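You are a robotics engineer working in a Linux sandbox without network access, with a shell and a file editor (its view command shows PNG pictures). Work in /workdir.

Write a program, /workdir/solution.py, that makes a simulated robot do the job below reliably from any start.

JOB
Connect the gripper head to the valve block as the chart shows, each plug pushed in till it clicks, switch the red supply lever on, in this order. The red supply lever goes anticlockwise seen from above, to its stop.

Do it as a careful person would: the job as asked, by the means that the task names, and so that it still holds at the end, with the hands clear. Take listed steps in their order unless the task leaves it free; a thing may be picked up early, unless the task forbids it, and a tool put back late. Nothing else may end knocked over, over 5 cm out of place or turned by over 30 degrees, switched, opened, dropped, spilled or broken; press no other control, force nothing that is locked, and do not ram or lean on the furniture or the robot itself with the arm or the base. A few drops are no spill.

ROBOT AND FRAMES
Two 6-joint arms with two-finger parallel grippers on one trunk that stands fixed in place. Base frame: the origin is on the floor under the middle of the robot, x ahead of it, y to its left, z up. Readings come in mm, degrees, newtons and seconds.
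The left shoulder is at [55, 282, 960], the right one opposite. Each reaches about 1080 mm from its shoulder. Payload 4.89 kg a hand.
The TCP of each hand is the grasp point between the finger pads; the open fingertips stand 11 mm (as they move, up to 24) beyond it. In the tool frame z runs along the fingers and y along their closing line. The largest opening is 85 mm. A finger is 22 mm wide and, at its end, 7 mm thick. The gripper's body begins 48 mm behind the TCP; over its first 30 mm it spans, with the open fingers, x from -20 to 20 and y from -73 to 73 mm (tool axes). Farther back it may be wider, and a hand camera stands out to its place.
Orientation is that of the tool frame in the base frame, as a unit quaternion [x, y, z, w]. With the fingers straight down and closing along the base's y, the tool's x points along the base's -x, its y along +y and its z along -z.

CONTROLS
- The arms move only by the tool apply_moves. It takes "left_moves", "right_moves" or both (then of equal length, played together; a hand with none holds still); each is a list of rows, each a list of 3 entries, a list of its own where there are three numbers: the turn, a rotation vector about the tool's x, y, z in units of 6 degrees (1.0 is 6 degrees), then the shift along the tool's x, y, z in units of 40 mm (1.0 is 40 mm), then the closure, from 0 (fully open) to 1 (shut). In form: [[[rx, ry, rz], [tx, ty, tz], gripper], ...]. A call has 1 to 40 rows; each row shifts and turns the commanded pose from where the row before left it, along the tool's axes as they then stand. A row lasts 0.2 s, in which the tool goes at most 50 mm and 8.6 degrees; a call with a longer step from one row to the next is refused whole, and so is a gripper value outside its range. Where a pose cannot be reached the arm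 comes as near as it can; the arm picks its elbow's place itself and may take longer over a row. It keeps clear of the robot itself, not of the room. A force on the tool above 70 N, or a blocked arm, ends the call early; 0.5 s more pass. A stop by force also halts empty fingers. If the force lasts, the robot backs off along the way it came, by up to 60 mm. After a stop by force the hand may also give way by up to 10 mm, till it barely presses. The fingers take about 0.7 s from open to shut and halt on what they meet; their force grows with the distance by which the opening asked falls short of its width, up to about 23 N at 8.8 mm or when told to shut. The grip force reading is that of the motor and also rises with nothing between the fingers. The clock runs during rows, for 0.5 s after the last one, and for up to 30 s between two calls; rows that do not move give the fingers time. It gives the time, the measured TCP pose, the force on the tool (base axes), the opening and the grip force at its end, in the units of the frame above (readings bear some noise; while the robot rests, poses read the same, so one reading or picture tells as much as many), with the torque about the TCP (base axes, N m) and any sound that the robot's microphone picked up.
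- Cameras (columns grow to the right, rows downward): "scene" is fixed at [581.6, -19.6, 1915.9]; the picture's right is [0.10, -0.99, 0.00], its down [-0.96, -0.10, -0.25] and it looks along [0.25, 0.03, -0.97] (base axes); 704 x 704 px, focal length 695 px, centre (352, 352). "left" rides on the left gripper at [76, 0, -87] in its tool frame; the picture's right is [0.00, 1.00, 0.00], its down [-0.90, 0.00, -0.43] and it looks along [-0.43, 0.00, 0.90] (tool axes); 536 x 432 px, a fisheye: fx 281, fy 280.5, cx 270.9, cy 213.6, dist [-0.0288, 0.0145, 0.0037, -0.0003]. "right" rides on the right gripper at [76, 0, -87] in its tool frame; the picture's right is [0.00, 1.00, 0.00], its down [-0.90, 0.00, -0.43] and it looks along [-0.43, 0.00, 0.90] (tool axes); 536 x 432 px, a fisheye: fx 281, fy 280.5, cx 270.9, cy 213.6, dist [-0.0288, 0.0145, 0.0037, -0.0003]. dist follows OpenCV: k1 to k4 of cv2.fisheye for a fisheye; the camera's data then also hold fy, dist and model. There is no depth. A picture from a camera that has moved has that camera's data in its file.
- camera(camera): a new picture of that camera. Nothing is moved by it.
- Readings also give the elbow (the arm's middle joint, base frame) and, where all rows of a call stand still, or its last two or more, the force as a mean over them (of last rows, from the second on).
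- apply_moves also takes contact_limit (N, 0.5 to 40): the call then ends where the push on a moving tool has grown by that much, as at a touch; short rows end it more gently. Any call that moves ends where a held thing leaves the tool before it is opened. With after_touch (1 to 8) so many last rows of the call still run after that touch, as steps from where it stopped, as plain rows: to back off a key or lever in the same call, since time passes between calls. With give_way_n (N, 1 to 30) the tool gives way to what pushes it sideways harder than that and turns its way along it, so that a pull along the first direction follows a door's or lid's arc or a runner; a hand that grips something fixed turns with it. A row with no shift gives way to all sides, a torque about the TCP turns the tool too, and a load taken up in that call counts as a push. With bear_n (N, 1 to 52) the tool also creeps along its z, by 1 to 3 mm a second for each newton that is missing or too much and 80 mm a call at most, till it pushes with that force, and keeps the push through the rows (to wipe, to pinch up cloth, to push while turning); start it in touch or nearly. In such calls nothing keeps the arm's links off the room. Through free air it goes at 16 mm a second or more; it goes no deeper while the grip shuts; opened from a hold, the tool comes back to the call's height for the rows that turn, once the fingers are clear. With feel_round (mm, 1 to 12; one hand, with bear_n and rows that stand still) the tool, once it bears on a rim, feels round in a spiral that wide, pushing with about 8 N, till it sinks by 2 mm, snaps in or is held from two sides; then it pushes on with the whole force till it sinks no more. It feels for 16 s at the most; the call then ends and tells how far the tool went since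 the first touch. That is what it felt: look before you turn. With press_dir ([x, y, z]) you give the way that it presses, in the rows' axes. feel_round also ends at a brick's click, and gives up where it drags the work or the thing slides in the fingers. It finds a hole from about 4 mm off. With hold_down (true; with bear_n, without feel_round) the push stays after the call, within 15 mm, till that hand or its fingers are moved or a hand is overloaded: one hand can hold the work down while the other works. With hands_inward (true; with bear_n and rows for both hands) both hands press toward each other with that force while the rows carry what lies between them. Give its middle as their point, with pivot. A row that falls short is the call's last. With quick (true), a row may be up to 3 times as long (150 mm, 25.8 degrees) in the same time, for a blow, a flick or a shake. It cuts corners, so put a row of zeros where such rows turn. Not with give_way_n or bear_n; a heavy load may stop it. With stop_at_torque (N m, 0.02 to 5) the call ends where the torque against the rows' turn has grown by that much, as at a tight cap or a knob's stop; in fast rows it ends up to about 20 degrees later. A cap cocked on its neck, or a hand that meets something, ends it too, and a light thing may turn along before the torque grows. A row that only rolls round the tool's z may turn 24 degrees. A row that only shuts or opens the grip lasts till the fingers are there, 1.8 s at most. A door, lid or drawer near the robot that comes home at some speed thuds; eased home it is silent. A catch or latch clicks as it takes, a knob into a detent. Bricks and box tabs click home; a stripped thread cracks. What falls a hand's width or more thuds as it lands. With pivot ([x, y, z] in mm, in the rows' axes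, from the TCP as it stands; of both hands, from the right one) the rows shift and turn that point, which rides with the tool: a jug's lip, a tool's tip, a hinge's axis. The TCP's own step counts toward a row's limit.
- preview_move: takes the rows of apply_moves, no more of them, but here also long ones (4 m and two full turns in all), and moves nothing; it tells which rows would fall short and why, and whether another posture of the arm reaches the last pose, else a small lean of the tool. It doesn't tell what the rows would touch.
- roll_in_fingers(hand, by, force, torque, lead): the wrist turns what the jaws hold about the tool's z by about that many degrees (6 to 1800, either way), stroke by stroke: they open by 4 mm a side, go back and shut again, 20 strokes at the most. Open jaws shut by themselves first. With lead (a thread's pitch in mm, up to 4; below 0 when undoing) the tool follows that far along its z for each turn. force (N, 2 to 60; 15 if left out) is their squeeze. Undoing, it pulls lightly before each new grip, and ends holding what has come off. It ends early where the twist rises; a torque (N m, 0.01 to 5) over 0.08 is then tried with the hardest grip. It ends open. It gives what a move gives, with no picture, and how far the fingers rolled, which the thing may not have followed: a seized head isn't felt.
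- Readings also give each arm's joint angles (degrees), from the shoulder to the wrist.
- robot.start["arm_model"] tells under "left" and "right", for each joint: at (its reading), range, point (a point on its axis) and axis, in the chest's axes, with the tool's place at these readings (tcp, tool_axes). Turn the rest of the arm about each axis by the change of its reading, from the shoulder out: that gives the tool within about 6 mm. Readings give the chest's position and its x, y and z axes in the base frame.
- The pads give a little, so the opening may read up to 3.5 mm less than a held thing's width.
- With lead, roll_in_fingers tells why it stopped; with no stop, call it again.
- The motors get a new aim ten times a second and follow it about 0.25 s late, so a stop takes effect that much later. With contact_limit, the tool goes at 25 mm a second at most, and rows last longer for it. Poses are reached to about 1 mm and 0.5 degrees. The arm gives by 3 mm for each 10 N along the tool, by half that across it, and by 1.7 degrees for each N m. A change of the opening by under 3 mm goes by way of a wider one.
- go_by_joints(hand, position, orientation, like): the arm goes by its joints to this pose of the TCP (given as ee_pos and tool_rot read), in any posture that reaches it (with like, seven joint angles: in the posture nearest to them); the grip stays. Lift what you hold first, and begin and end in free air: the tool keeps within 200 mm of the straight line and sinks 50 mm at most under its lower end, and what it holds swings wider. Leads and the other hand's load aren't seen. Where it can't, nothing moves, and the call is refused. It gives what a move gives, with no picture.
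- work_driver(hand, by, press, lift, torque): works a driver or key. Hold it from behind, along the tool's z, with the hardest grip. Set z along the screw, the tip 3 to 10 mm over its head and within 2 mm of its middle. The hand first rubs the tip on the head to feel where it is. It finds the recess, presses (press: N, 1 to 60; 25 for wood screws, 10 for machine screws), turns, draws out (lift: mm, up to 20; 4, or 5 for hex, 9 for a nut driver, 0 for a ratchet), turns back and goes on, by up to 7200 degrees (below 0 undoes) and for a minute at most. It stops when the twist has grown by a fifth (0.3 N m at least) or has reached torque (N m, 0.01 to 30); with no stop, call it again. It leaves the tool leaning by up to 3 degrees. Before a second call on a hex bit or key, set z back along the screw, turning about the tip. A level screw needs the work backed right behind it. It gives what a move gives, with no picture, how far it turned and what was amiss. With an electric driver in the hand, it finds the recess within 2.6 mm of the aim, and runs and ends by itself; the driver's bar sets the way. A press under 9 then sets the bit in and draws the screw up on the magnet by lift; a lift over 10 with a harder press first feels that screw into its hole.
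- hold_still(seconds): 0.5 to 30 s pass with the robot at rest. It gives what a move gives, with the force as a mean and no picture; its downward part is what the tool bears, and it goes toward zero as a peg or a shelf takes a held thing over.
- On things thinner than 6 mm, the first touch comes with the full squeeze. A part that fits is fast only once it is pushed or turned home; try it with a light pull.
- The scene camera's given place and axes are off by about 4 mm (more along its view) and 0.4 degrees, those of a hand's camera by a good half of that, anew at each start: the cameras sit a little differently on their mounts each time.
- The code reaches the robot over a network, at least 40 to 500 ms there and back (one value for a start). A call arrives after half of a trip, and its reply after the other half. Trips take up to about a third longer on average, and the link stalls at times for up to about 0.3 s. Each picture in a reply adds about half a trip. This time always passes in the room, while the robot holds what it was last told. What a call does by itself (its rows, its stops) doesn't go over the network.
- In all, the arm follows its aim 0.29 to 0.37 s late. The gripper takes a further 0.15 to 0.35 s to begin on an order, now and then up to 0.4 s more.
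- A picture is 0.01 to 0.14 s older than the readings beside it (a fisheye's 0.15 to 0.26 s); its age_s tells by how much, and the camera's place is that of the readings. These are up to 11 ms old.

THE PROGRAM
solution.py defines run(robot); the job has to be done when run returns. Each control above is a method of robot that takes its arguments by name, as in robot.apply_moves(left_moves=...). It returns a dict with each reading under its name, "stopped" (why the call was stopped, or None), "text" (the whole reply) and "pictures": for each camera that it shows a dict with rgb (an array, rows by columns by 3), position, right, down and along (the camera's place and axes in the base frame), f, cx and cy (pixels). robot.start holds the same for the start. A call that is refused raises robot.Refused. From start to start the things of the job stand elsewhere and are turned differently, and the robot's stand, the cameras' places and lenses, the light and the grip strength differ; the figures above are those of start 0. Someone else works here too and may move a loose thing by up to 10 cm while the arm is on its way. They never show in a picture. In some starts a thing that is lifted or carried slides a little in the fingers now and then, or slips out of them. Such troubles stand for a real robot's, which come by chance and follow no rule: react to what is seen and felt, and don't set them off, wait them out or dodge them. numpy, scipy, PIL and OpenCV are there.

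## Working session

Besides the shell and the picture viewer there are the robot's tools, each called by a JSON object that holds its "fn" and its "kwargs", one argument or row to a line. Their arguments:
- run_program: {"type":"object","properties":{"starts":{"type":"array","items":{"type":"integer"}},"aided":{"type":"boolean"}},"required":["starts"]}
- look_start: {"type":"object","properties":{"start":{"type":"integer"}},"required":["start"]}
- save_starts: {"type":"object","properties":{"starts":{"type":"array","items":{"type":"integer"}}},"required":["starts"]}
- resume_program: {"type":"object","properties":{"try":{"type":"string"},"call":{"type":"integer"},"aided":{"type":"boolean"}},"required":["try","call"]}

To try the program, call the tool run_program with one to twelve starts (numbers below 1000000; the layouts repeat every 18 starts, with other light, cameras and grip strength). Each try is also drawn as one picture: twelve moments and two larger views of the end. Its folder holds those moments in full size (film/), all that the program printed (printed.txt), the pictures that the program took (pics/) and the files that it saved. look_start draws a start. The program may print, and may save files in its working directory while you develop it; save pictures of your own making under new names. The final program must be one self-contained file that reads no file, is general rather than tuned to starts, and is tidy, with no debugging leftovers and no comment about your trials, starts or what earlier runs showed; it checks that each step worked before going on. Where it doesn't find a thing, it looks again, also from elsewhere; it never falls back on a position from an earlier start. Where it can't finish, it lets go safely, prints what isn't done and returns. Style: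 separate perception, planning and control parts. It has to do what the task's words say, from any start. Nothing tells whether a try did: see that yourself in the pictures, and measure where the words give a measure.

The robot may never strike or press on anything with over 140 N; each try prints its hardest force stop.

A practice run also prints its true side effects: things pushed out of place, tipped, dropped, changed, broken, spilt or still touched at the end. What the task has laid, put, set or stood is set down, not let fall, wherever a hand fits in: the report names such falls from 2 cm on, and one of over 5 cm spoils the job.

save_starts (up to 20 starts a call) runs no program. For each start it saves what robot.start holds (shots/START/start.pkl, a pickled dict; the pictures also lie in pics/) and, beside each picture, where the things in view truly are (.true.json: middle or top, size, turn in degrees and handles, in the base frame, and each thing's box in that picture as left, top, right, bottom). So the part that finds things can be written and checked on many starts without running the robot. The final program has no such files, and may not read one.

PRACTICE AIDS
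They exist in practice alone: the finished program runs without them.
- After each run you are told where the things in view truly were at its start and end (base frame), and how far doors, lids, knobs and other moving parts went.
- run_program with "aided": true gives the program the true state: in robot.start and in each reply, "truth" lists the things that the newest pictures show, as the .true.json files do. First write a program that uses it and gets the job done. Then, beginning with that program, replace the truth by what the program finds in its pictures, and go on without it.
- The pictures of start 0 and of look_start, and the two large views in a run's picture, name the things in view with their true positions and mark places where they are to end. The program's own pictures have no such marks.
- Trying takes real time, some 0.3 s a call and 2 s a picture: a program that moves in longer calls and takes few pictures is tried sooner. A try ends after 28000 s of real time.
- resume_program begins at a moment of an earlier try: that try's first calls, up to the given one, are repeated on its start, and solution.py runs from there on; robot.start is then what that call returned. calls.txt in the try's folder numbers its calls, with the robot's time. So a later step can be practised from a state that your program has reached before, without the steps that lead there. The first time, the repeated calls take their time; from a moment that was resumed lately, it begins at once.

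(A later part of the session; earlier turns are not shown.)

```bash
cd /workdir; ls; cat build.sh; wc -l src/*; cp -r src tmp/src_021; ls runs | tail -30
```

```text
build.sh
lib.py
pics
runs
shots
solution.py
src
start0
tmp
#!/bin/bash
cd /workdir
cat src/[0-9]*.py > lib.py
cat lib.py "$@" > solution.py
  228 src/10_geometry.py
   94 src/20_perception.py
   59 src/21_ports.py
  255 src/22_leads.py
  102 src/23_trace.py
  223 src/30_planning.py
  427 src/40_control.py
  402 src/50_job.py
 1790 total
015_start4
016_start4
017_start12
017_start13
017_start14
017_start15
017_start17
017_start4
017_start6
018_start18
018_start19
018_start20
018_start21
018_start23
018_start25
018_start26
018_start27
018_start28
018_start29
018_start34
018_start35
019_start17
019_start29
019_start35
020_start17
020_start20
020_start21
021_start17
021_start19
021_start21
```

```bash
cd /workdir; cat src/50_job.py
```

```text
# ======================================================================================
# The job
# ======================================================================================

class Job:
    MAX_TROUBLES, MAX_STEPS = 30, 90
    PORT_VIEWS = [((-100, 110, 140), 0, 32), ((-70, 130, 110), -28, 15), ((-75, 40, 110), 25, 30), ((-45, 80, 85), 0, 10)]
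    CHART_VIEWS = [((20, 0, 350), 0, 62), ((-30, 0, 370), 0, 60), ((20, 60, 330), -12, 68)]
    FLANK, FRONT, REAR, CORNER = (0, 290, 290), (-60, 90, 270), (130, 200, 260), (-110, 280, 300)

    def __init__(self, robot):
        self.robot = robot
        self.hands = Hands(robot)
        self.table = Table()
        self.bench = self.planner = self.pairs = None
        self.seated = set()
        self.loose_end = (np.zeros(3), 0)
        self.other_end = np.zeros(3)
        self.drags = self.misses = 0
        self.lever_on = False

    # ---- looking ----

    def mirrored(self, side, spot):
        return np.array(spot, float) * [1.0, SIDES[side], 1.0]

    def take_in(self, view, middle=None, half=330.0, step=1.5):
        middle = self.bench.local(view.position) + 60.0 * heading(self.hands.arm.yaw - self.bench.yaw) if middle is None else middle
        top = TopView(view, self.bench, middle, half, step, self.hands.arm.width, FIXED_BOXES + seated_boxes(self.seated))
        return top, self.table.update(top)

    def sidestep(self):
        """A shift of the viewpoints, another one after each trouble."""
        return 40.0 * heading(137.0 * self.misses) - 30.0 * UP if self.misses else np.zeros(3)

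    def survey(self, side, spots):
        for spot in spots:
            self.take_in(self.hands.view_from(side, self.mirrored(side, spot) + self.sidestep()))

    def sides(self):
        """Both sides, the one at work first."""
        return sorted(SIDES, key=lambda side: self.hands.arms[side] is not self.hands.arm)

    def mate(self, port):
        return next(other for pair in self.pairs if port in pair for other in pair if other != port)

    def find_fixture(self):
        hands = self.hands
        views = [View(picture) for picture in self.robot.start["pictures"].values()]
        for side in ("right", "left"):
            hands.use(side)
        bench = find_bench(views)
        for side, yaw in itertools.product(SIDES, (0.0, 40.0, -40.0)):
            if not bench:
                hands.use(side)
                hands.arm.go([(self.mirrored(side, (520, 120, 1200)), yaw, 15.0)], settle=1)
                views = views[-1:] + [hands.arm.look(), View(self.robot.camera(camera="scene")["pictures"]["scene"])]
                bench = find_bench(views[::-1])
        if not bench:
            raise Trouble("the valve block and the gripper head aren't in sight")
        hands.bench = bench

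    def measure_fixture(self):
        """Fixes the fixture's place and the cameras' mounts from close views of the ports."""
        hands, overviews, close_ups = self.hands, [], []
        for arm in hands.arms.values():
            arm.mount = np.zeros(6)
        for side in self.sides():
            overviews += [(side, hands.view_from(side, self.mirrored(side, spot))) for spot in (self.FLANK, self.FRONT)]
            hands.bench = find_bench([view for _, view in overviews], hands.bench) or hands.bench
            log("bench", hands.bench)  #DBG
            close_ups += [(side, hands.view_from(side, self.mirrored(side, spot), SIDES[side] * yaw, tilt, direct=True))
                          for spot, yaw, tilt in self.PORT_VIEWS]
        fit = calibrate(hands.bench, close_ups)
        if not fit:
            raise Trouble("the ports can't be made out")
        self.bench = hands.bench = fit[0]
        for side, arm in hands.arms.items():
            arm.mount = fit[1][side]
        for side, view in overviews:
            view = view.remounted(fit[1][side])
            self.table.update(TopView(view, self.bench, self.bench.local(view.position) + [60.0, 0.0, 0.0], 330.0, 1.5))
        self.planner = Planner(self.bench, self.table, {side: arm.kinematics for side, arm in hands.arms.items()})

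    def study_chart(self):
        for side, (spot, yaw, tilt) in itertools.product(self.sides(), self.CHART_VIEWS):
            self.pairs = read_chart(self.hands.view_from(side, spot, yaw, tilt), self.bench)
            if self.pairs:
                print("The chart says:", ", ".join("-".join(pair) for pair in self.pairs))
                return
        raise Trouble("the chart can't be read")

    def find_loose_end(self, port):
        """The free plug of the lead that is seated in a port, and the last view of it."""
        expected, since = self.loose_end
        kind, tail = PORT_KIND[port], seated_tail(port)
        over = lambda point: (np.clip(point[0], -130.0, 0.0) + 40.0, point[1], 270.0)
        looks = [(self.sides()[0], over((2 * expected + tail) / 3))]
        looks += [(side, self.mirrored(side, spot)) for side in sorted(SIDES, key=lambda s: -SIDES[s] * expected[1])
                  for spot in ((-130, 100, 300), self.CORNER, self.REAR)]
        candidates = []
        for count, (side, spot) in enumerate(looks):
            top, found = self.take_in(self.hands.view_from(side, spot + self.sidestep()))
            found = [plug for plug in found if plug.kind == kind]
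            for plug in (plug for plug in found if np.linalg.norm(plug.centre - tail) < LEAD_LENGTH + 10.0):
                ends = [(top.apparent(tail), 0.0)] + [(other.along(PLUG_TAIL), other.yaw) for other in found if other is not plug]
                links = trace(top, plug, ends)[1] > 0.75
                score = ((plug.since > since) + np.exp(-np.sum((plug.centre - expected) ** 2) / 110.0 ** 2)
                         + 1.2 * links[0] - 1.2 * links[1:].any())
                log("   candidate", plug.centre, "%.0f" % plug.yaw, plug.since > since, links, "%.2f" % score)  #DBG
                candidates.append((score, plug))
            score, plug = max(candidates, key=lambda candidate: candidate[0], default=(0.0, None))
            if score > (1.4 if count < 2 else 1.0 if count < len(looks) - 1 else 0.5):
                return plug
        return None

    def find_lead(self, pairs):
        """Looks round the table till a lead for one of the pairs is easy to take; gives the best plan or None."""
        kinds = {PORT_KIND[pair[0]] for pair in pairs}

        def urgency(sides):
            return max((exposure(p) for p in self.table.plugs if p.kind in kinds and side_of(p.centre) in sides), default=-1.0)

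        near, far = sorted(self.sides(), key=lambda side: -round(3.0 * urgency([side])))
        for side, spots in ((near, ()), (near, (self.FRONT, self.FLANK)), (far, (self.FRONT, self.FLANK)),
                            (far, (self.REAR, self.CORNER)), (near, (self.REAR, self.CORNER))):
            self.survey(side, spots)
            plan = self.planner.next_lead(pairs, self.seated, self.sides()[0])
            good = plan and plan[0].cost < 4.0 + 4.0 * exposure(plan[0].plug) and (spots or exposure(plan[0].plug) > urgency(SIDES) - 0.3)
            if good or sum(plug.kind in kinds for plug in self.table.fresh()) >= 2 * len(pairs):
                break
        return plan

    def look_over(self, spot):
        viewpoint = np.array([np.clip(spot[0], -150.0, 90.0) + 20.0, spot[1], 250.0]) + self.sidestep()
        return self.take_in(self.hands.view_from(side_of(spot), viewpoint))[0]

    def plugs_in_ports(self, side):
        """The plugs that show in the ports of the block on one side, by port name."""
        view = self.hands.view_from(side, self.mirrored(side, (-20, 110, 150)), 0.0, 10.0)
        top = TopView(view, self.bench, self.mirrored(side, (-20, 110, 0)), 130.0, 0.8, z=PORT_Z)
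        plugs = {name: top.fit_plug(PORT_KIND[name], seated_tail(name) + [16.0, 0.0, 0.0], [0.0]) for name in BLOCK_PORTS[side]}
        log("   ports", *["%s %.1f %.1f %.0f %.2f;" % (n, *(p.centre - [-SEATED_DEPTH, PORT_Y[n], 0])[:2], p.yaw, p.misfit) for n, p in plugs.items()])  #DBG
        return {name: plug for name, plug in plugs.items() if plug.misfit < 0.2 and abs(plug.centre[1] - PORT_Y[name]) < 4.0}

    def is_empty(self, port):
        view = self.hands.view_from(side_of(seated_tail(port)), (-75.0, PORT_Y[port], 110.0), 0.0, 20.0)
        return bool(find_holes(view, Colours(view), self.bench, 2.5, [port]))

    # ---- working ----

    def pick(self, grasp, buried=False):
        """Looks at the plug from just above it, and takes it; gently where it may catch on other cables."""
        hands, planner, aimed = self.hands, self.planner, grasp.plug
        hands.use(grasp.side)
        hands.arm.aim_fingers(grasp.opening)
        hands.travel(planner.hover(grasp), grasp.yaw, grasp.tilt)
        view = hands.arm.look()
        found = self.take_in(view, aimed.centre, 110.0, 0.8)[1]
        if not any(plug.matches(aimed) for plug in found):
            found = TopView(view, self.bench, aimed.centre, 50.0, 0.8, hands.arm.width, boxes=()).plugs()
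        plug = next((plug for plug in found if plug.matches(aimed)), None)
        exact = plug and planner.refit(grasp, plug, self.seated)
        log("   hover", plug and (plug.centre - aimed.centre, round(plug.yaw - aimed.yaw), round(plug.misfit, 2)), exact and (round(exact.cost, 1), exact.twist))  #DBG
        planner.setbacks.append(grasp)
        if not exact:
            raise Trouble("the plug doesn't lie as it seemed to")
        self.table.disturb()
        log("   crowding %.2f" % self.table.crowding(plug))  #DBG
        may_catch = self.seated and (buried or self.table.crowding(plug) > 0.06)
        hands.take(exact, tug=min(8.0 + 1.5 * self.misses, 20.0) if may_catch else None)
        planner.setbacks.pop()
        self.table.plugs = [other for other in self.table.plugs if not other.matches(plug)]

    def awkward(self, grasp):
        return not grasp or grasp.cost > 8.0 + 4.0 * self.drags

    def pull_cable(self, grasp, way, tug):
        hands = self.hands
        log("DRAG", grasp.side, grasp.plug.centre, "yaw %.0f tilt %.0f cost %.1f to" % (grasp.plug.yaw, grasp.tilt, grasp.cost), way[-1])  #DBG
        self.drags += 1
        self.planner.setbacks.append(grasp)
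        hands.use(grasp.side)
        hands.arm.aim_fingers(20.0)
        hands.travel(self.planner.hover(grasp), grasp.yaw, grasp.tilt)
        self.table.disturb()
        hands.drag_cable(grasp, way, tug)

    def draw_out(self, plug, goal, rival):
        """Pulls a plug by its cable to a goal, unless that is no easier than the rival grasp on the plug."""
        outside = np.copysign(310.0, plug.centre[1])
        for spot in (plug.along(-70.0), (60.0, outside), (-100.0, outside)):
            course = trace(self.look_over(spot), plug, length=250.0)[0]
            grasp = self.planner.cable_grasp(plug.kind, course, np.arange(len(course)) / 15.0, self.seated)
            if grasp or rival:
                break
        if not grasp or (rival and rival.cost < grasp.cost + 2.0):
            return False
        self.pull_cable(grasp, self.planner.drag_way(grasp.plug.centre, plug, goal), 7.0)
        return True

    def give_up_on(self, what):
        """Forgets the grasps that failed, so that they are open to another attempt."""
        self.planner.setbacks.clear()
        raise Trouble(f"{what} can't be reached")

    def haul_in(self, port):
        """Pulls in the lead that hangs from a port, by a place towards its unseen end."""
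        top = self.look_over(seated_tail(port) - [90.0, 0.0, 0.0])
        start = Plug(PORT_KIND[port], top.apparent(seated_tail(port)) - [PLUG_TAIL, 0.0, 0.0], 0.0)
        course = trace(top, start, length=LEAD_LENGTH - 90.0, over_edge=True)[0]
        course = course[np.minimum.accumulate(edge_distance(course)) > 0.0]
        grasp = self.planner.cable_grasp(start.kind, course, np.arange(len(course))[::-1] / 1.5, self.seated)
        if not grasp:
            self.give_up_on(f"the free end of the lead in port {port}")
        self.pull_cable(grasp, self.planner.haul_way(grasp.plug.centre, port), 9.0 if edge_distance(course[-1]) < 10.0 else 5.0)

    def lay_out(self, grasp, first, spot):
        """Lays the held lead's far plug down, and does it over till it lies easy to take."""
        hands, planner, since = self.hands, self.planner, self.table.clock
        second, tried = self.mate(first), []
        pose = planner.hang_pose(grasp.side, spot, grasp.tilt)
        hands.lift_free(*pose[1:])
        for limit in (3.0, 4.5, 6.0, 8.0, np.inf):
            self.other_end, self.loose_end = spot, (spot, since)
            hands.lay(pose, first)
            found = self.take_in(hands.arm.look())[1]
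            plug = min((plug for plug in found if plug.kind == grasp.plug.kind and plug.since > since),
                       key=lambda plug: np.linalg.norm(plug.centre - spot), default=None)
            onward = plug and planner.second_grasp(plug, second, self.seated, grasp.side)
            log("   laid", spot, plug and (plug.centre - spot, round(plug.yaw)), onward and round(onward.cost, 1))  #DBG
            if onward and onward.cost < limit and edge_distance(plug.centre) > 45.0 and planner.can_insert(onward.side, second, onward.tilt):
                self.other_end, self.loose_end = plug.centre, (plug.centre, since)
                return
            tried.append(spot)
            better = planner.landing(grasp.side, grasp.tilt, first, second, self.seated, tried)[1]
            if limit < np.inf:
                hands.arm.go([pose], speed=120.0, steady=True)
                spot = spot if better is None else better
                pose = planner.hang_pose(grasp.side, spot, grasp.tilt)

    def begin_lead(self, pairs):
        """Takes a loose lead and seats one of its plugs."""
        grasp, port, spot = self.find_lead(pairs) or (None, None, None)
        if self.awkward(grasp):
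            wanted = [plug for plug in self.table.fresh() if any(plug.kind == PORT_KIND[pair[0]] for pair in pairs)]
            if not wanted:
                raise Trouble("no loose lead is in sight")
            wanted.sort(key=lambda plug: plug.centre[0] + 60.0 * self.planner.failures_at(plug.along(-50.0), 60.0))
            for plug in [grasp.plug] if grasp else wanted:
                if self.draw_out(plug, self.planner.spot_aside(plug), grasp):
                    return
            if not grasp:
                self.give_up_on("the loose leads")
        log("LEAD", port, grasp.side, grasp.plug.centre, "yaw %.0f tilt %.0f twist %.0f cost %.1f" % (grasp.plug.yaw, grasp.tilt, grasp.twist, grasp.cost), "Q", spot, "plugs", len(self.table.fresh()))  #DBG
        self.other_end = grasp.plug.along(-150.0)
        self.pick(grasp, buried=exposure(grasp.plug) > 0.2)
        self.lay_out(grasp, port, spot)
        self.plug_into(port)

    def finish_lead(self, first, second):
        """Seats the free plug of the lead that hangs from the first port."""
        hands = self.hands
        plug = self.find_loose_end(first)
        grasp = plug and self.planner.second_grasp(plug, second, self.seated, hands.arm.side)
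        if self.awkward(grasp):
            if not plug:
                return self.haul_in(first)
            goal = self.planner.open_spots(seated_tail(first), 150.0, 260.0)[0][0]
            if self.draw_out(plug, goal, grasp):
                self.loose_end = (goal, self.table.clock)
                return
            if not grasp:
                self.give_up_on(f"the free end of the lead in port {first}")
        log("END ", second, grasp.side, grasp.plug.centre, "yaw %.0f tilt %.0f twist %.0f cost %.1f" % (grasp.plug.yaw, grasp.tilt, grasp.twist, grasp.cost))  #DBG
        self.other_end, self.loose_end = np.array([-60.0, PORT_Y[first], PLUG_RADIUS]), (plug.centre, self.loose_end[1])
        self.pick(grasp)
        self.loose_end = (np.array([-70.0, PORT_Y[second], PLUG_RADIUS]), self.table.clock)
        if self.planner.can_insert(grasp.side, second, grasp.tilt):
            self.plug_into(second)
        else:
            self.put_aside()

    def plug_into(self, port):
        if not self.hands.insert(port):
            self.make_sure(port)
        self.seated.add(port)
        self.drags = self.misses = 0
        print(f"Port {port}: the plug is home.")

    def make_sure(self, port):
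        """Looks at a plug that may not be home in its port, and sets it in anew where it stands out."""
        for _ in range(3):
            plug = self.plugs_in_ports(side_of(seated_tail(port))).get(port)
            if plug.centre[0] > -SEATED_DEPTH - 2.0 if plug else not self.is_empty(port):
                return
            self.seated.discard(port)
            if self.mate(port) in self.seated:
                self.other_end = np.array([-60.0, PORT_Y[self.mate(port)], PLUG_RADIUS])
                self.loose_end = (np.array([-70.0, PORT_Y[port], PLUG_RADIUS]), self.table.clock)
            if not plug:
                raise Trouble(f"port {port} is empty")
            if self.hands.insert(port) if self.hands.pull_out(plug) else self.hands.leave_in(port):
                return
        raise Trouble(f"the plug in port {port} doesn't click")

    def put_aside(self):
        """Lays the held plug down before the blocks, its cable drawn along them to its other end."""
        spot, yaw = self.planner.resting_place(self.hands.arm.side, self.hands.held.tilt, self.other_end)
        self.hands.set_down(spot, yaw)
        self.loose_end = (spot, self.table.clock)

    def recover(self):
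        """Empties the hand and takes it away from the work."""
        hands = self.hands
        try:
            if hands.held and hands.arm.holding and hands.arm.guard and hands.arm.stopped:
                self.planner.setbacks.append(hands.held.source)
                self.loose_end = (hands.held.source.plug.centre, self.table.clock)
                hands.put_back()
            elif hands.held and hands.arm.holding:
                self.put_aside()
        except Trouble as trouble:
            print("Trouble:", trouble)
        if hands.arm and hands.bench:
            hands.let_go()

    def check_ports(self):
        """Looks whether every plug still sits fully in its port, and sees to any that doesn't."""
        hands = self.hands
        for side in self.sides():
            plugs = self.plugs_in_ports(side)
            flush = np.median([-SEATED_DEPTH] + [plug.centre[0] for plug in plugs.values()])
            for port in BLOCK_PORTS[side]:
                if port in plugs and plugs[port].centre[0] > flush - 1.1:
                    continue
                if port in plugs:
                    hands.arm.aim_fingers(24.0)
                    hands.travel(self.bench.world(seated_tail(port) + [-20.0, 0.0, 60.0]), self.bench.yaw, 10.0)
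                if port not in plugs or not hands.shove(port):
                    self.make_sure(port)
                    self.seated.add(port)

    def switch_on(self):
        hands = self.hands
        side, tilt = next((side, tilt) for tilt in (0.0, 10.0, 20.0, 30.0) for side in self.sides()
                          if all(hands.arms[side].kinematics.reaches(spot + 30.0 * UP, self.bench.yaw, tilt)
                                 for spot in self.planner.lever_stroke(-90.0, tilt)))
        over = LEVER_PIVOT + [30.0, 0.0, 110.0]
        angle = lever_angle(hands.view_from(side, over, 0.0, tilt), self.bench)
        log("lever at", angle)  #DBG
        if angle is None:
            raise Trouble("the lever isn't in sight")
        if angle < -3.0:
            hands.push_lever(self.planner.lever_stroke(angle, tilt), tilt)
            angle = lever_angle(hands.view_from(side, over, 0.0, tilt), self.bench)
        log("lever at", angle)  #DBG
        if angle is None or angle < -3.0:
            raise Trouble("the lever hasn't reached its stop")
        self.lever_on = True

    def step(self):
        if not self.hands.bench:
            self.find_fixture()
        elif not self.planner:
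            self.measure_fixture()
        elif not self.pairs:
            self.study_chart()
        else:
            half = [(a, b) for pair in self.pairs for a, b in (pair, pair[::-1]) if a in self.seated and b not in self.seated]
            untouched = [pair for pair in self.pairs if self.seated.isdisjoint(pair)]
            if half:
                self.finish_lead(*half[0])
            elif untouched:
                self.begin_lead(untouched)
            else:
                self.check_ports()
                self.switch_on()

    def run(self):
        troubles = 0
        for _ in range(self.MAX_STEPS):
            if self.lever_on or troubles >= self.MAX_TROUBLES:
                break
            try:
                self.step()
            except (Trouble, self.robot.Refused) as trouble:
                print("Trouble:", trouble)
                troubles += 1
                self.misses += 1
                self.recover()
        self.hands.rest()
        if self.lever_on:
            print("Done: all leads are connected and the supply is on.")
        else:
            print("Not done: ports", " ".join(sorted(set(PORT_Y) - self.seated)) or "(none)", "are empty and the supply is off.")


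def run(robot):
    Job(robot).run()
```

```bash
cd /workdir; cat src/40_control.py; cat tmp/dbg.py; cat tmp/sum.sh; ./build.sh tmp/dbg.py; python -c "import ast;ast.parse(open('solution.py').read())"
```

```text
# ======================================================================================
# Control
# ======================================================================================

class Trouble(Exception):
    """A step did not go as planned."""


class Arm:
    """One arm.  Its aim is kept as a position with the yaw and tilt of tool_axes().

    The options in guard go with every move that doesn't set them itself.
    """

    ROW_SECONDS = 0.2
    ROW_TURN = 8.0
    ROWS_PER_CALL = 40
    SWING_ROWS = 6

    def __init__(self, robot, side):
        self.robot, self.side = robot, side
        self.kinematics = Kinematics(robot.start, side)
        self.mount = np.zeros(6)
        self.heard = ""
        self.guard = {}
        self.yaw = 0.0
        self._read(robot.start)
        self._adopt_reading()
        self.closure = 0.0

    def _read(self, reply):
        self.position = np.array(reply[f"{self.side}_ee_pos"], float)
        self.axes = Rotation.from_quat(reply[f"{self.side}_tool_rot"]).as_matrix()
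        self.force = np.array(reply[f"{self.side}_contact_force"], float)
        self.width = float(reply[f"{self.side}_grip_width"])
        self.stopped = reply["stopped"]
        self.heard += " ".join(line for line in reply["text"].splitlines() if line.startswith("heard"))
        CLOCK[0] = reply["time_s"]  #DBG
        if self.stopped: log("   STOP", str(self.stopped)[:110])  #DBG

    def _adopt_reading(self):
        self.aim, self.aim_axes = self.position.copy(), self.axes.copy()
        self.yaw += wrap(bearing(np.cross(self.axes[:, 1], UP)) - self.yaw)
        self.tilt = np.degrees(np.arcsin(self.axes[:, 2] @ heading(self.yaw)))

    def _send(self, rows, **options):
        self._read(self.robot.apply_moves(**{f"{self.side}_moves": rows}, **options))

    def _poses(self, waypoints, speed, steady):
        """One pose a row.  Averaging them over one swing keeps a hanging lead steady."""
        poses = [np.r_[self.aim, self.yaw, self.tilt]]
        for goal in map(np.hstack, waypoints):
            count = max(np.linalg.norm(goal[:3] - poses[-1][:3]) / (speed * self.ROW_SECONDS),
                        np.linalg.norm(goal[3:] - poses[-1][3:]) / (self.ROW_TURN - 1.0), 1.0)
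            poses += list(np.linspace(poses[-1], goal, int(np.ceil(count)) + 1)[1:])
        if steady:
            padded = np.array(poses[:1] * (self.SWING_ROWS - 1) + poses + poses[-1:] * (self.SWING_ROWS - 1))
            poses = [padded[k:k + self.SWING_ROWS].mean(axis=0) for k in range(len(padded) - self.SWING_ROWS + 1)]
        return [np.r_[self.kinematics.nearest(pose[:3], *pose[3:], 2.0), pose[3:]] for pose in poses[1:]]

    def follow(self, waypoints, speed=220.0, settle=0, steady=False, **options):
        """Goes through (position, yaw, tilt) waypoints; False where the move ended early."""
        poses = self._poses(waypoints, speed, steady)
        poses += poses[-1:] * settle
        for first in range(0, len(poses), self.ROWS_PER_CALL):
            rows, passed = [], []
            position, axes = self.aim, self.aim_axes
            for pose in poses[first:first + self.ROWS_PER_CALL]:
                turn = Rotation.from_matrix(axes.T @ tool_axes(*pose[3:])).as_rotvec(degrees=True)
                turn *= min(1.0, self.ROW_TURN / (np.linalg.norm(turn) + 1e-9))
                step = pose[:3] - position
                step *= min(1.0, 49.0 / (np.linalg.norm(step) + 1e-9))
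                rows.append([(turn / 6.0).round(6).tolist(), (axes.T @ step / 40.0).round(6).tolist(), self.closure])
                position, axes = position + step, axes @ Rotation.from_rotvec(turn, degrees=True).as_matrix()
                passed.append(np.r_[position, pose[3:]])
            self._send(rows, **{**self.guard, **options})
            if self.stopped or np.linalg.norm(self.position - position) > 15.0:
                if not self.stopped: log("   ended early:", self.position, position)  #DBG
                self.yaw = min(passed, key=lambda pose: np.linalg.norm(pose[:3] - self.position)
                               + abs(wrap(pose[3] - bearing(np.cross(self.axes[:, 1], UP)))))[3]
                self._adopt_reading()
                return False
            self.aim, self.aim_axes, (self.yaw, self.tilt) = position, axes, passed[-1][3:]
        return True

    def go(self, waypoints, **options):
        if not self.follow(waypoints, **options):
            raise Trouble(f"the {self.side} arm's move ended early: {self.stopped or 'out of reach'}")

    def shift(self, step, **options):
        return self.follow([(self.aim + step, self.yaw, self.tilt)], **options)

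    def trim(self, goal, tolerance, yaw):
        """Takes out what the measured position misses of the goal, beyond a tolerance (along yaw, across, up)."""
        for _ in range(3):
            miss = (goal - self.position) @ turned(yaw)
            if np.all(np.abs(miss) < tolerance):
                break
            self.shift(turned(yaw) @ (miss * (np.abs(miss) > 0.5 * np.asarray(tolerance))), settle=1)

    def aim_fingers(self, width):
        """Sets the opening that the fingers take during the next move."""
        self.closure = float(np.clip(1.0 - width / FULL_OPENING, 0.0, 1.0))

    def open_to(self, width):
        self.aim_fingers(width)
        self._send([[[0.0, 0.0, 0.0], [0.0, 0.0, 0.0], self.closure]])

    @property
    def holding(self):
        return self.closure == 1.0 and self.width > 6.0

    def look(self):
        view = View(self.robot.camera(camera=self.side)["pictures"][self.side]).remounted(self.mount)
        view.tool = (self.position, self.axes)  #DBG
        VIEWS.append((CLOCK[0], self.side, self.width, view))  #DBG
        return view


@dataclass
class Held:
    """A plug in the fingers: its middle in the tool frame, and the hand's tilt at which it is level."""
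    source: Grasp
    middle: np.ndarray
    tilt: float

    @property
    def axes(self):
        return tool_axes(0.0, self.tilt).T

    @property
    def tip(self):
        return self.middle + PLUG_TIP * self.axes[:, 0]


class Hands:
    """Both arms, of which one works at a time, and what they can do with plugs."""

    REST = np.array([330.0, 430.0, 1150.0])
    GAUGE_SPOTS = ((-130.0, 0.0), (-150.0, 25.0), (-150.0, -25.0), (-175.0, 0.0))
    PROBES = tuple(itertools.product((0.0, -2.2, 2.2), (0.0, -2.4, 2.4, -4.8, 4.8)))

    def __init__(self, robot):
        self.arms = {side: Arm(robot, side) for side in SIDES}
        self.arm = None
        self.bench = None
        self.held = None

    def travel(self, position, yaw, tilt, **options):
        """Goes to a pose by way of a height that clears the blocks."""
        arm, safe = self.arm, self.bench.table_z + SAFE_HEIGHT
        way = [(position, yaw, tilt)]
        if position[2] < safe:
            way.insert(0, (np.r_[position[:2], safe], yaw, tilt))
        if arm.aim[2] < safe:
            way.insert(0, (np.r_[arm.aim[:2], safe], arm.yaw, arm.tilt))
        arm.go(way, settle=1, **options)

    def rest(self):
        """Takes the arm at work up and out of the way, as far as it gets."""
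        if self.arm:
            arm, spot = self.arm, self.REST * [1.0, SIDES[self.arm.side], 1.0]
            height = max(arm.aim[2], self.bench.table_z + SAFE_HEIGHT) if self.bench else arm.aim[2]
            if not arm.follow([(np.r_[arm.aim[:2], height], arm.yaw, arm.tilt), (spot, 0.0, 0.0)], settle=1):
                arm.follow([(spot, 0.0, 0.0)], settle=1)
            self.arm = None

    def use(self, side):
        if self.arm is not self.arms[side]:
            self.rest()
            self.arm = self.arms[side]

    def view_from(self, side, spot, yaw=0.0, tilt=0.0, direct=False):
        """A picture with the open hand at a place in the bench frame, or as near as it gets."""
        self.use(side)
        yaw += self.bench.yaw
        position = self.arm.kinematics.nearest(self.bench.world(spot), yaw, tilt, 8.0)
        self.arm.aim_fingers(FULL_OPENING)
        if direct:
            self.arm.go([(position, yaw, tilt)], settle=1)
        else:
            self.travel(position, yaw, tilt)
        return self.arm.look()

    def let_go(self):
        """Opens the fingers a little and draws them up and away."""
        self.held, self.arm.guard = None, {}
        self.arm.open_to(max(self.arm.width, 14.0) + 10.0 if self.arm.width < 30.0 else self.arm.width)
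        if self.arm.aim[2] < self.bench.table_z + SAFE_HEIGHT:
            self.arm.shift(75.0 * UP, speed=120.0)

    def lower_onto(self, grasp):
        arm = self.arm
        arm.go([(grasp.position + height * UP, grasp.yaw, grasp.tilt) for height in (25.0, 16.0)], speed=120.0, settle=1)
        log("   above", arm.position - arm.aim, Rotation.from_matrix(arm.axes.T @ arm.aim_axes).as_rotvec(degrees=True))  #DBG
        arm.shift(grasp.position - arm.position, speed=20.0, contact_limit=8.0)
        log("   lowered", self.bench.local(arm.position) - self.bench.local(grasp.position), arm.force, arm.stopped)  #DBG
        if arm.position[2] > grasp.position[2] + 4.5:
            raise Trouble("the fingers met something above the table")
        if not arm.stopped:
            arm.trim(grasp.position, [2.0, 2.5, 0.8], grasp.yaw)

    def grip(self, grasp):
        """From above a plug, takes hold of it."""
        arm = self.arm
        arm.aim_fingers(grasp.opening)
        self.lower_onto(grasp)
        arm.open_to(0.0)
        log("   shut", arm.width, arm.force)  #DBG
        if not 11.5 < arm.width < 15.5:
            raise Trouble(f"the fingers shut to {arm.width:.0f} mm, which is not a plug's width")
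        offset = self.bench.world(grasp.plug.centre) - arm.position
        offset -= (offset @ arm.axes[:, 1]) * arm.axes[:, 1]
        self.held = Held(grasp, arm.axes.T @ offset, grasp.tilt)

    def take(self, grasp, tug):
        """From above a plug, picks it up.  Where a tug is given, so hard a pull on the plug ends a move."""
        arm = self.arm
        self.grip(grasp)
        arm.guard = {"contact_limit": tug} if tug else {}
        arm.go([(arm.aim + 45.0 * UP, arm.yaw, arm.tilt)], speed=80.0)
        self.check_grip()

    def pull_out(self, plug):
        """Takes hold of a plug in its port and draws it out; False where it doesn't come easily."""
        arm, bench = self.arm, self.bench
        grasp = Grasp(arm.side, plug, bench.world(plug.centre + grip_offset(10.0) - 3.0 * UP), bench.yaw, 10.0, 0.0, 0.0)
        arm.aim_fingers(grasp.opening)
        self.travel(grasp.position + HOVER * UP, grasp.yaw, grasp.tilt)
        self.grip(grasp)
        free = arm.shift(-30.0 * heading(bench.yaw), speed=12.0, contact_limit=10.0)
        arm.heard = ""
        return free

    def check_grip(self):
        if not self.arm.holding:
            raise Trouble("the plug has slipped out of the fingers")

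    def see_held(self, with_pin):
        self.check_grip()
        arm, held = self.arm, self.held
        return seat_in_hand(arm.look(), held.source.plug.kind, arm.position + arm.axes @ held.middle, arm.axes @ held.axes, with_pin)

    def gauge(self, name):
        """Measures how the plug sits in the fingers, against the bare table before a port."""
        arm, held, seats = self.arm, self.held, []
        for ahead, left in self.GAUGE_SPOTS:
            spot = self.place_for(held.middle, [ahead, PORT_Y[name] + left, 60.0], 0.0)
            way = [(spot + 50.0 * UP, self.bench.yaw, 0.0)] * (not seats) + [(spot, self.bench.yaw, 0.0)]
            arm.go(way, speed=130.0, settle=1)
            seats.append(self.see_held(with_pin=True))
            log("   gauge", seats[-1] and (seats[-1].shift[:2], round(seats[-1].pitch, 1), round(seats[-1].doubt, 3)), arm.width)  #DBG
            if seats[-1] and seats[-1].doubt < 0.025:
                break
        seat = min(filter(None, seats), key=lambda seat: seat.doubt, default=None)
        if seat and seat.doubt > 0.06:
            seat = self.see_held(with_pin=False)
        if not seat:
            raise Trouble("the plug can't be made out in the fingers")
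        held.middle = held.middle + held.axes @ seat.shift
        held.tilt -= seat.pitch
        slide = (held.middle @ held.axes + grip_offset(held.tilt))[0]
        if not (-6.0 < slide < 9.0 and -14.0 < held.tilt < 52.0):
            raise Trouble("the plug has slid too far in the fingers")

    def lift_free(self, yaw, tilt):
        """Raises the held lead where it lay, till it hangs clear of the table."""
        arm, bench = self.arm, self.bench
        origin = bench.local(arm.aim)
        high = arm.kinematics.nearest(bench.world([min(origin[0], 120.0), np.clip(origin[1], -330.0, 330.0), HANG_HEIGHT]), yaw, 35.0, 10.0)
        lean = next(t for t in (tilt, tilt + 10.0, 35.0) if t >= 35.0 or arm.kinematics.reaches(high, yaw, t))
        arm.go([(np.r_[arm.aim[:2], bench.table_z + SAFE_HEIGHT], arm.yaw, arm.tilt), (high, yaw, lean)], speed=140.0, steady=True)
        arm.guard = {}

    def lay(self, hang_pose, towards):
        """Lays the hanging plug down, on an arc towards a port that keeps the cable from buckling."""
        arm, bench = self.arm, self.bench
        position, yaw, tilt = hang_pose
        start, end = bench.local(position) * [1.0, 1.0, 0.0], np.array([-55.0, PORT_Y[towards], 0.0])
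        way, span = heading(bearing(end - start)), min(np.linalg.norm(end - start), 280.0)
        arc = [(bench.world(start + along * way + (20.0 + np.sqrt((LEAD_LENGTH + 20.0 - 0.22 * along) ** 2 - along ** 2)) * UP), yaw, tilt)
               for along in np.linspace(0.0, 0.93 * span, 7)]
        arm.go([hang_pose, (arc[0][0] + 10.0 * UP, yaw, tilt)], speed=120.0, steady=True, settle=15)
        arm.go(arc + [(bench.world(start + span * way + 220.0 * UP), yaw, 0.0)], speed=60.0, steady=True, settle=2)

    def place_for(self, point, spot, tilt):
        """Where the TCP is when a point of the tool frame is at a bench point and the hand faces the ports."""
        return self.bench.world(spot) - tool_axes(self.bench.yaw, tilt) @ point

    def depth(self):
        """How far the held plug's tip is past the ports' mouths."""
        return self.bench.local(self.arm.position + self.arm.axes @ self.held.tip)[0]

    def insert(self, name):
        """Carries the held plug to a port, pushes it in and lets go; False where it wasn't heard or felt to go home."""
        arm = self.arm
        for _ in range(3):
            self.gauge(name)
            if self.feel_in(name):
                return self.leave_in(name)
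            arm.go([(arm.aim - (self.depth() + 25.0) * heading(self.bench.yaw), arm.yaw, arm.tilt)], speed=25.0)
        raise Trouble(f"the plug doesn't go into port {name}")

    def feel_in(self, name):
        """Feels for the port with the plug's tip, and pushes it in; True once it is in.

        The camera can't tell how far along its line of sight the tip is.  A tip that meets
        the face later than expected is nearer to the camera, so higher, and is aimed lower.
        """
        arm, bench, held = self.arm, self.bench, self.held
        forward = heading(bench.yaw)

        def at(depth, left, up, tilt):
            return self.place_for(held.tip, [depth, PORT_Y[name] + left, PORT_Z + up], tilt)

        tilts = np.clip(held.tilt, 0.0, 42.0) + np.arange(0.0, 13.0, 3.0)
        tilt = next((t for t in tilts if arm.kinematics.reaches(at(SEATED_DEPTH + 5.0, 0, 0, t), bench.yaw, t, 4.0)), tilts[-1])
        arm.go([(at(-45.0, 0, 14.0, tilt), bench.yaw, tilt), (at(-16.0, 0, 0, tilt), bench.yaw, tilt)], speed=110.0)
        probes, face, drift = list(self.PROBES), 0.0, np.zeros(3)
        for _ in range(9):
            left, up = min(probes, key=lambda probe: np.hypot(1.25 * probe[0], probe[1] + 0.8 * face))
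            probes.remove((left, up))
            goal = at(face - 6.0, left, up, tilt)
            arm.go([(goal + drift, bench.yaw, tilt)], speed=40.0, settle=1)
            arm.trim(goal, [1.5, 0.5, 0.5], bench.yaw)
            drift = arm.aim - goal
            arm.shift((face + 4.0 - self.depth()) * forward, speed=9.0, settle=2, contact_limit=8.0)
            log("   probe", left, up, "tip", bench.local(arm.position + arm.axes @ held.tip) - [0, PORT_Y[name], PORT_Z], arm.force @ turned(bench.yaw), "tilt %.0f" % tilt)  #DBG
            self.check_grip()
            if self.depth() > face + 2.0:
                return self.push_home(name, face)
            face = np.clip(self.depth(), -6.0, 5.5)
            arm.shift((face - 4.0 - self.depth()) * forward, speed=30.0)
        return False

    def push_home(self, name, face):
        """Pushes the plug in from the port's mouth; True where it has clicked or is at least half way in."""
        arm, bench, held = self.arm, self.bench, self.held
        goal = self.place_for(held.middle, [face + SEATED_DEPTH + 4.5 - PLUG_TIP, PORT_Y[name], PORT_Z - 0.8 * face], arm.tilt)
        step = (goal - arm.position) @ turned(bench.yaw) * [1.0, 0.0, 0.7]
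        arm.heard = ""
        if arm.shift(turned(bench.yaw) @ step, speed=8.0, settle=2, contact_limit=24.0) and "snap" not in arm.heard:
            log("   further from %.1f" % self.depth(), arm.force @ turned(bench.yaw))  #DBG
            arm.shift(3.0 * heading(bench.yaw), speed=8.0, settle=2, contact_limit=12.0)
        log("   pushed depth %.1f" % self.depth(), arm.force @ turned(bench.yaw), arm.heard)  #DBG
        if "snap" in arm.heard:
            return True
        seat = self.see_held(with_pin=False)
        log("   seen", seat and seat.shift, self.depth())  #DBG
        return seat is not None and self.depth() + seat.shift[0] > face + 6.0

    def leave_in(self, name):
        """Lets go of a plug in its port, and shoves it home unless it has clicked; True where it is home."""
        arm = self.arm
        self.held, arm.guard = None, {}
        arm.follow([(arm.position - 1.0 * heading(self.bench.yaw), arm.yaw, arm.tilt)], speed=30.0)
        if "snap" in arm.heard:
            self.let_go()
            return True
        arm.open_to(24.0)
        return self.shove(name)

    def shove(self, name):
        """Pushes a plug that sits in its port on its shoulder, with the fingers round its tail; True where it is home."""
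        arm, bench = self.arm, self.bench
        c, s = np.cos(np.radians(arm.tilt)), np.sin(np.radians(arm.tilt))
        corner = np.array([FINGER_REACH * s + FINGER_HALF_WIDTH * c, 0.0, FINGER_HALF_WIDTH * s - FINGER_REACH * c])
        shoulder = np.array([BODY_REAR - SEATED_DEPTH, PORT_Y[name], PORT_Z - 4.0])
        start = bench.world(shoulder - corner - [12.0, 0.0, 0.0])
        home = arm.follow([(start, bench.yaw, arm.tilt)], speed=25.0, settle=1, contact_limit=8.0)
        if home:
            arm.trim(start, [2.0, 0.7, 0.7], bench.yaw)
            arm.open_to(8.0)
            arm.heard = ""
            arm.shift(20.0 * heading(bench.yaw), speed=8.0, settle=2, contact_limit=24.0)
            short = (shoulder - corner - bench.local(arm.position))[0]
            log("   shoved", short, arm.force @ turned(bench.yaw), arm.heard)  #DBG
            borne = arm.stopped or arm.force @ heading(bench.yaw) < -12.0
            home = "snap" in arm.heard or (borne and abs(short) < 2.0)
            arm.shift(-6.0 * heading(bench.yaw), speed=30.0)
        self.let_go()
        return home

    def set_down(self, spot, yaw):
        """Lays the held plug on the table at a bench point."""
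        arm, tilt = self.arm, np.clip(self.held.tilt, 0.0, 40.0)
        position = self.bench.world(spot) - tool_axes(yaw, tilt) @ self.held.middle
        self.travel(position + 18.0 * UP, yaw, tilt, speed=120.0)
        arm.shift(-17.5 * UP, speed=15.0, contact_limit=5.0)
        self.let_go()

    def put_back(self):
        """Lays the held plug down where it was taken from."""
        arm, grasp = self.arm, self.held.source
        arm.follow([(grasp.position + height * UP, grasp.yaw, grasp.tilt) for height in (45.0, 1.0)], speed=25.0, contact_limit=8.0)
        self.let_go()

    def drag_cable(self, grasp, way, tug):
        """From above a cable, pinches it and draws it through bench points, till it takes more than a tug."""
        arm, bench = self.arm, self.bench
        self.lower_onto(grasp)
        arm.shift(-4.0 * UP, speed=6.0, contact_limit=2.5)
        arm.open_to(0.0)
        log("   pinched", arm.width, arm.force)  #DBG
        if arm.width < 1.2:
            raise Trouble("the fingers missed the cable")
        start, offset = arm.aim, arm.aim - bench.world(grasp.plug.centre)
        if not arm.follow([(bench.world(spot) + offset, arm.yaw, arm.tilt) for spot in way], speed=25.0, contact_limit=tug):
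            passed = np.linspace(start, np.r_[arm.aim[:2], start[2]], 11)[:9]
            end = [start, *passed[box_distance(bench.local(passed), FIXED_BOXES) > 80.0]][-1]
            arm.follow([(spot, arm.yaw, arm.tilt) for spot in (np.r_[end[:2], arm.aim[2]], end + 18.0 * UP)], speed=25.0, contact_limit=7.0)
        self.let_go()

    def push_lever(self, stroke, tilt):
        """Pushes the handle round with the shut fingers, the last stretch slowly till its stop is felt."""
        arm, yaw = self.arm, self.bench.yaw
        arm.aim_fingers(0.0)
        self.travel(stroke[0] + 22.0 * UP, yaw, tilt)
        arm.go([(stroke[0], yaw, tilt)], speed=15.0, contact_limit=6.0)
        if arm.follow([(spot, yaw, tilt) for spot in stroke[1:-5]], speed=15.0, contact_limit=20.0):
            log("   lever", self.bench.local(arm.position), arm.force @ turned(yaw), arm.heard)  #DBG
            arm.follow([(spot, yaw, tilt) for spot in stroke[-5:]], speed=5.0, settle=2, contact_limit=12.0)
        log("   lever", self.bench.local(arm.position), arm.force @ turned(yaw), arm.heard)  #DBG
        back = arm.position - 5.0 * heading(yaw + 90.0)
        arm.go([(back, yaw, tilt), (back + 60.0 * UP, yaw, tilt)], speed=60.0)


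np.set_printoptions(precision=1, suppress=True, linewidth=200)
CLOCK, VIEWS, LOG = [0.0], [], []
_print = print
def log(*a):
    LOG.append("%5.0f " % CLOCK[0] + " ".join(str(x) for x in a))
def print(*a):
    log(*a)
def run(robot):
    import pickle, traceback
    job = Job(robot)
    job.MAX_TROUBLES, job.MAX_STEPS = 16, 50
    try:
        job.run()
    except Exception:
        log(traceback.format_exc()); _print(traceback.format_exc()[-200:])
    open('log.txt', 'w').write("\n".join(LOG) + "\n")
    pickle.dump({'bench': job.bench and vars(job.bench), 'views': [(t, s, w, vars(v)) for t, s, w, v in VIEWS]}, open('views.pkl', 'wb'))
    _print(CLOCK[0], sum('Trouble' in l for l in LOG), LOG[-1][-90:])
#!/bin/bash
# sum.sh run : compact one line per insertion + all anomalies
python3 - "$@" <<'P'
import re,sys,glob
for f in sorted(sum((glob.glob(f'/workdir/runs/{p}*/log.txt') for p in sys.argv[1:]),[])):
    print('==',f.split('/')[-2]); cur=''
    for l in open(f):
        l=re.sub(r'np.float\d+|array','',l); l=re.sub(r' +',' ',l).strip()
        t=l.split(' ')[0]
        m=re.search(r'(LEAD|END) (\w) (\w)\w+ \[ ?(\S+) (\S+).*tilt (\d+) twist (\S+) cost (\S+)',l)
        if m:
            if cur: print(cur)
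            cur=f'{t} {m[1][0]}{m[2]}{m[3]} ({float(m[4]):.0f},{float(m[5]):.0f}) t{m[6]} c{m[8]}'; continue
        m=re.search(r'gauge \(\(\[ ?(\S+) ?, (\S+) ?\]\), \((\S+)\), \(?([\d.]+)',l)
        if m: cur+=f' G({float(m[1]):.1f},{float(m[2]):.1f},p{m[3]}'+(f',d{m[4]})' if float(m[4])>.025 else ')'); continue
        m=re.search(r'laid \[ ?(\S+) (\S+).*?\] (.*)',l)
        if m: cur+=' lay'+re.sub(r'[() ]|, 0\. ?\]|\.\d?(?=[, ])|\[','',m[3].replace(') ','/')); continue
        m=re.search(r'crowding (\S+)',l)
        if m: cur+=f' cr{m[1]}'*(float(m[1])>.03); continue
        if 'further' in l: cur+=' +'; continue
        m=re.search(r'probe (\S+) (\S+) tip \[ ?(\S+) (\S+) (\S+?) ?\] \[ ?(\S+)',l)
        if m: cur+=f' [{m[3]} {m[4]} {m[5]}]'; continue
        m=re.search(r'pushed depth (\S+) \[ ?(\S+)',l)
        if m: cur+=f' P{m[1]}/{m[2]}'+('' if 'snap' in l else ' NOSNAP'); continue
        if re.search(r'Trouble|DRAG|shoved|seen|Traceback|Error|Not done|ended early|gauge None|pinched',l) or ('STOP' in l and 'touch' not in l and 'contact' not in l and 'changed by as' not in l):
            if cur: print(cur); cur=''
            print('  *',l[:150])
    if cur: print(cur)
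P
```

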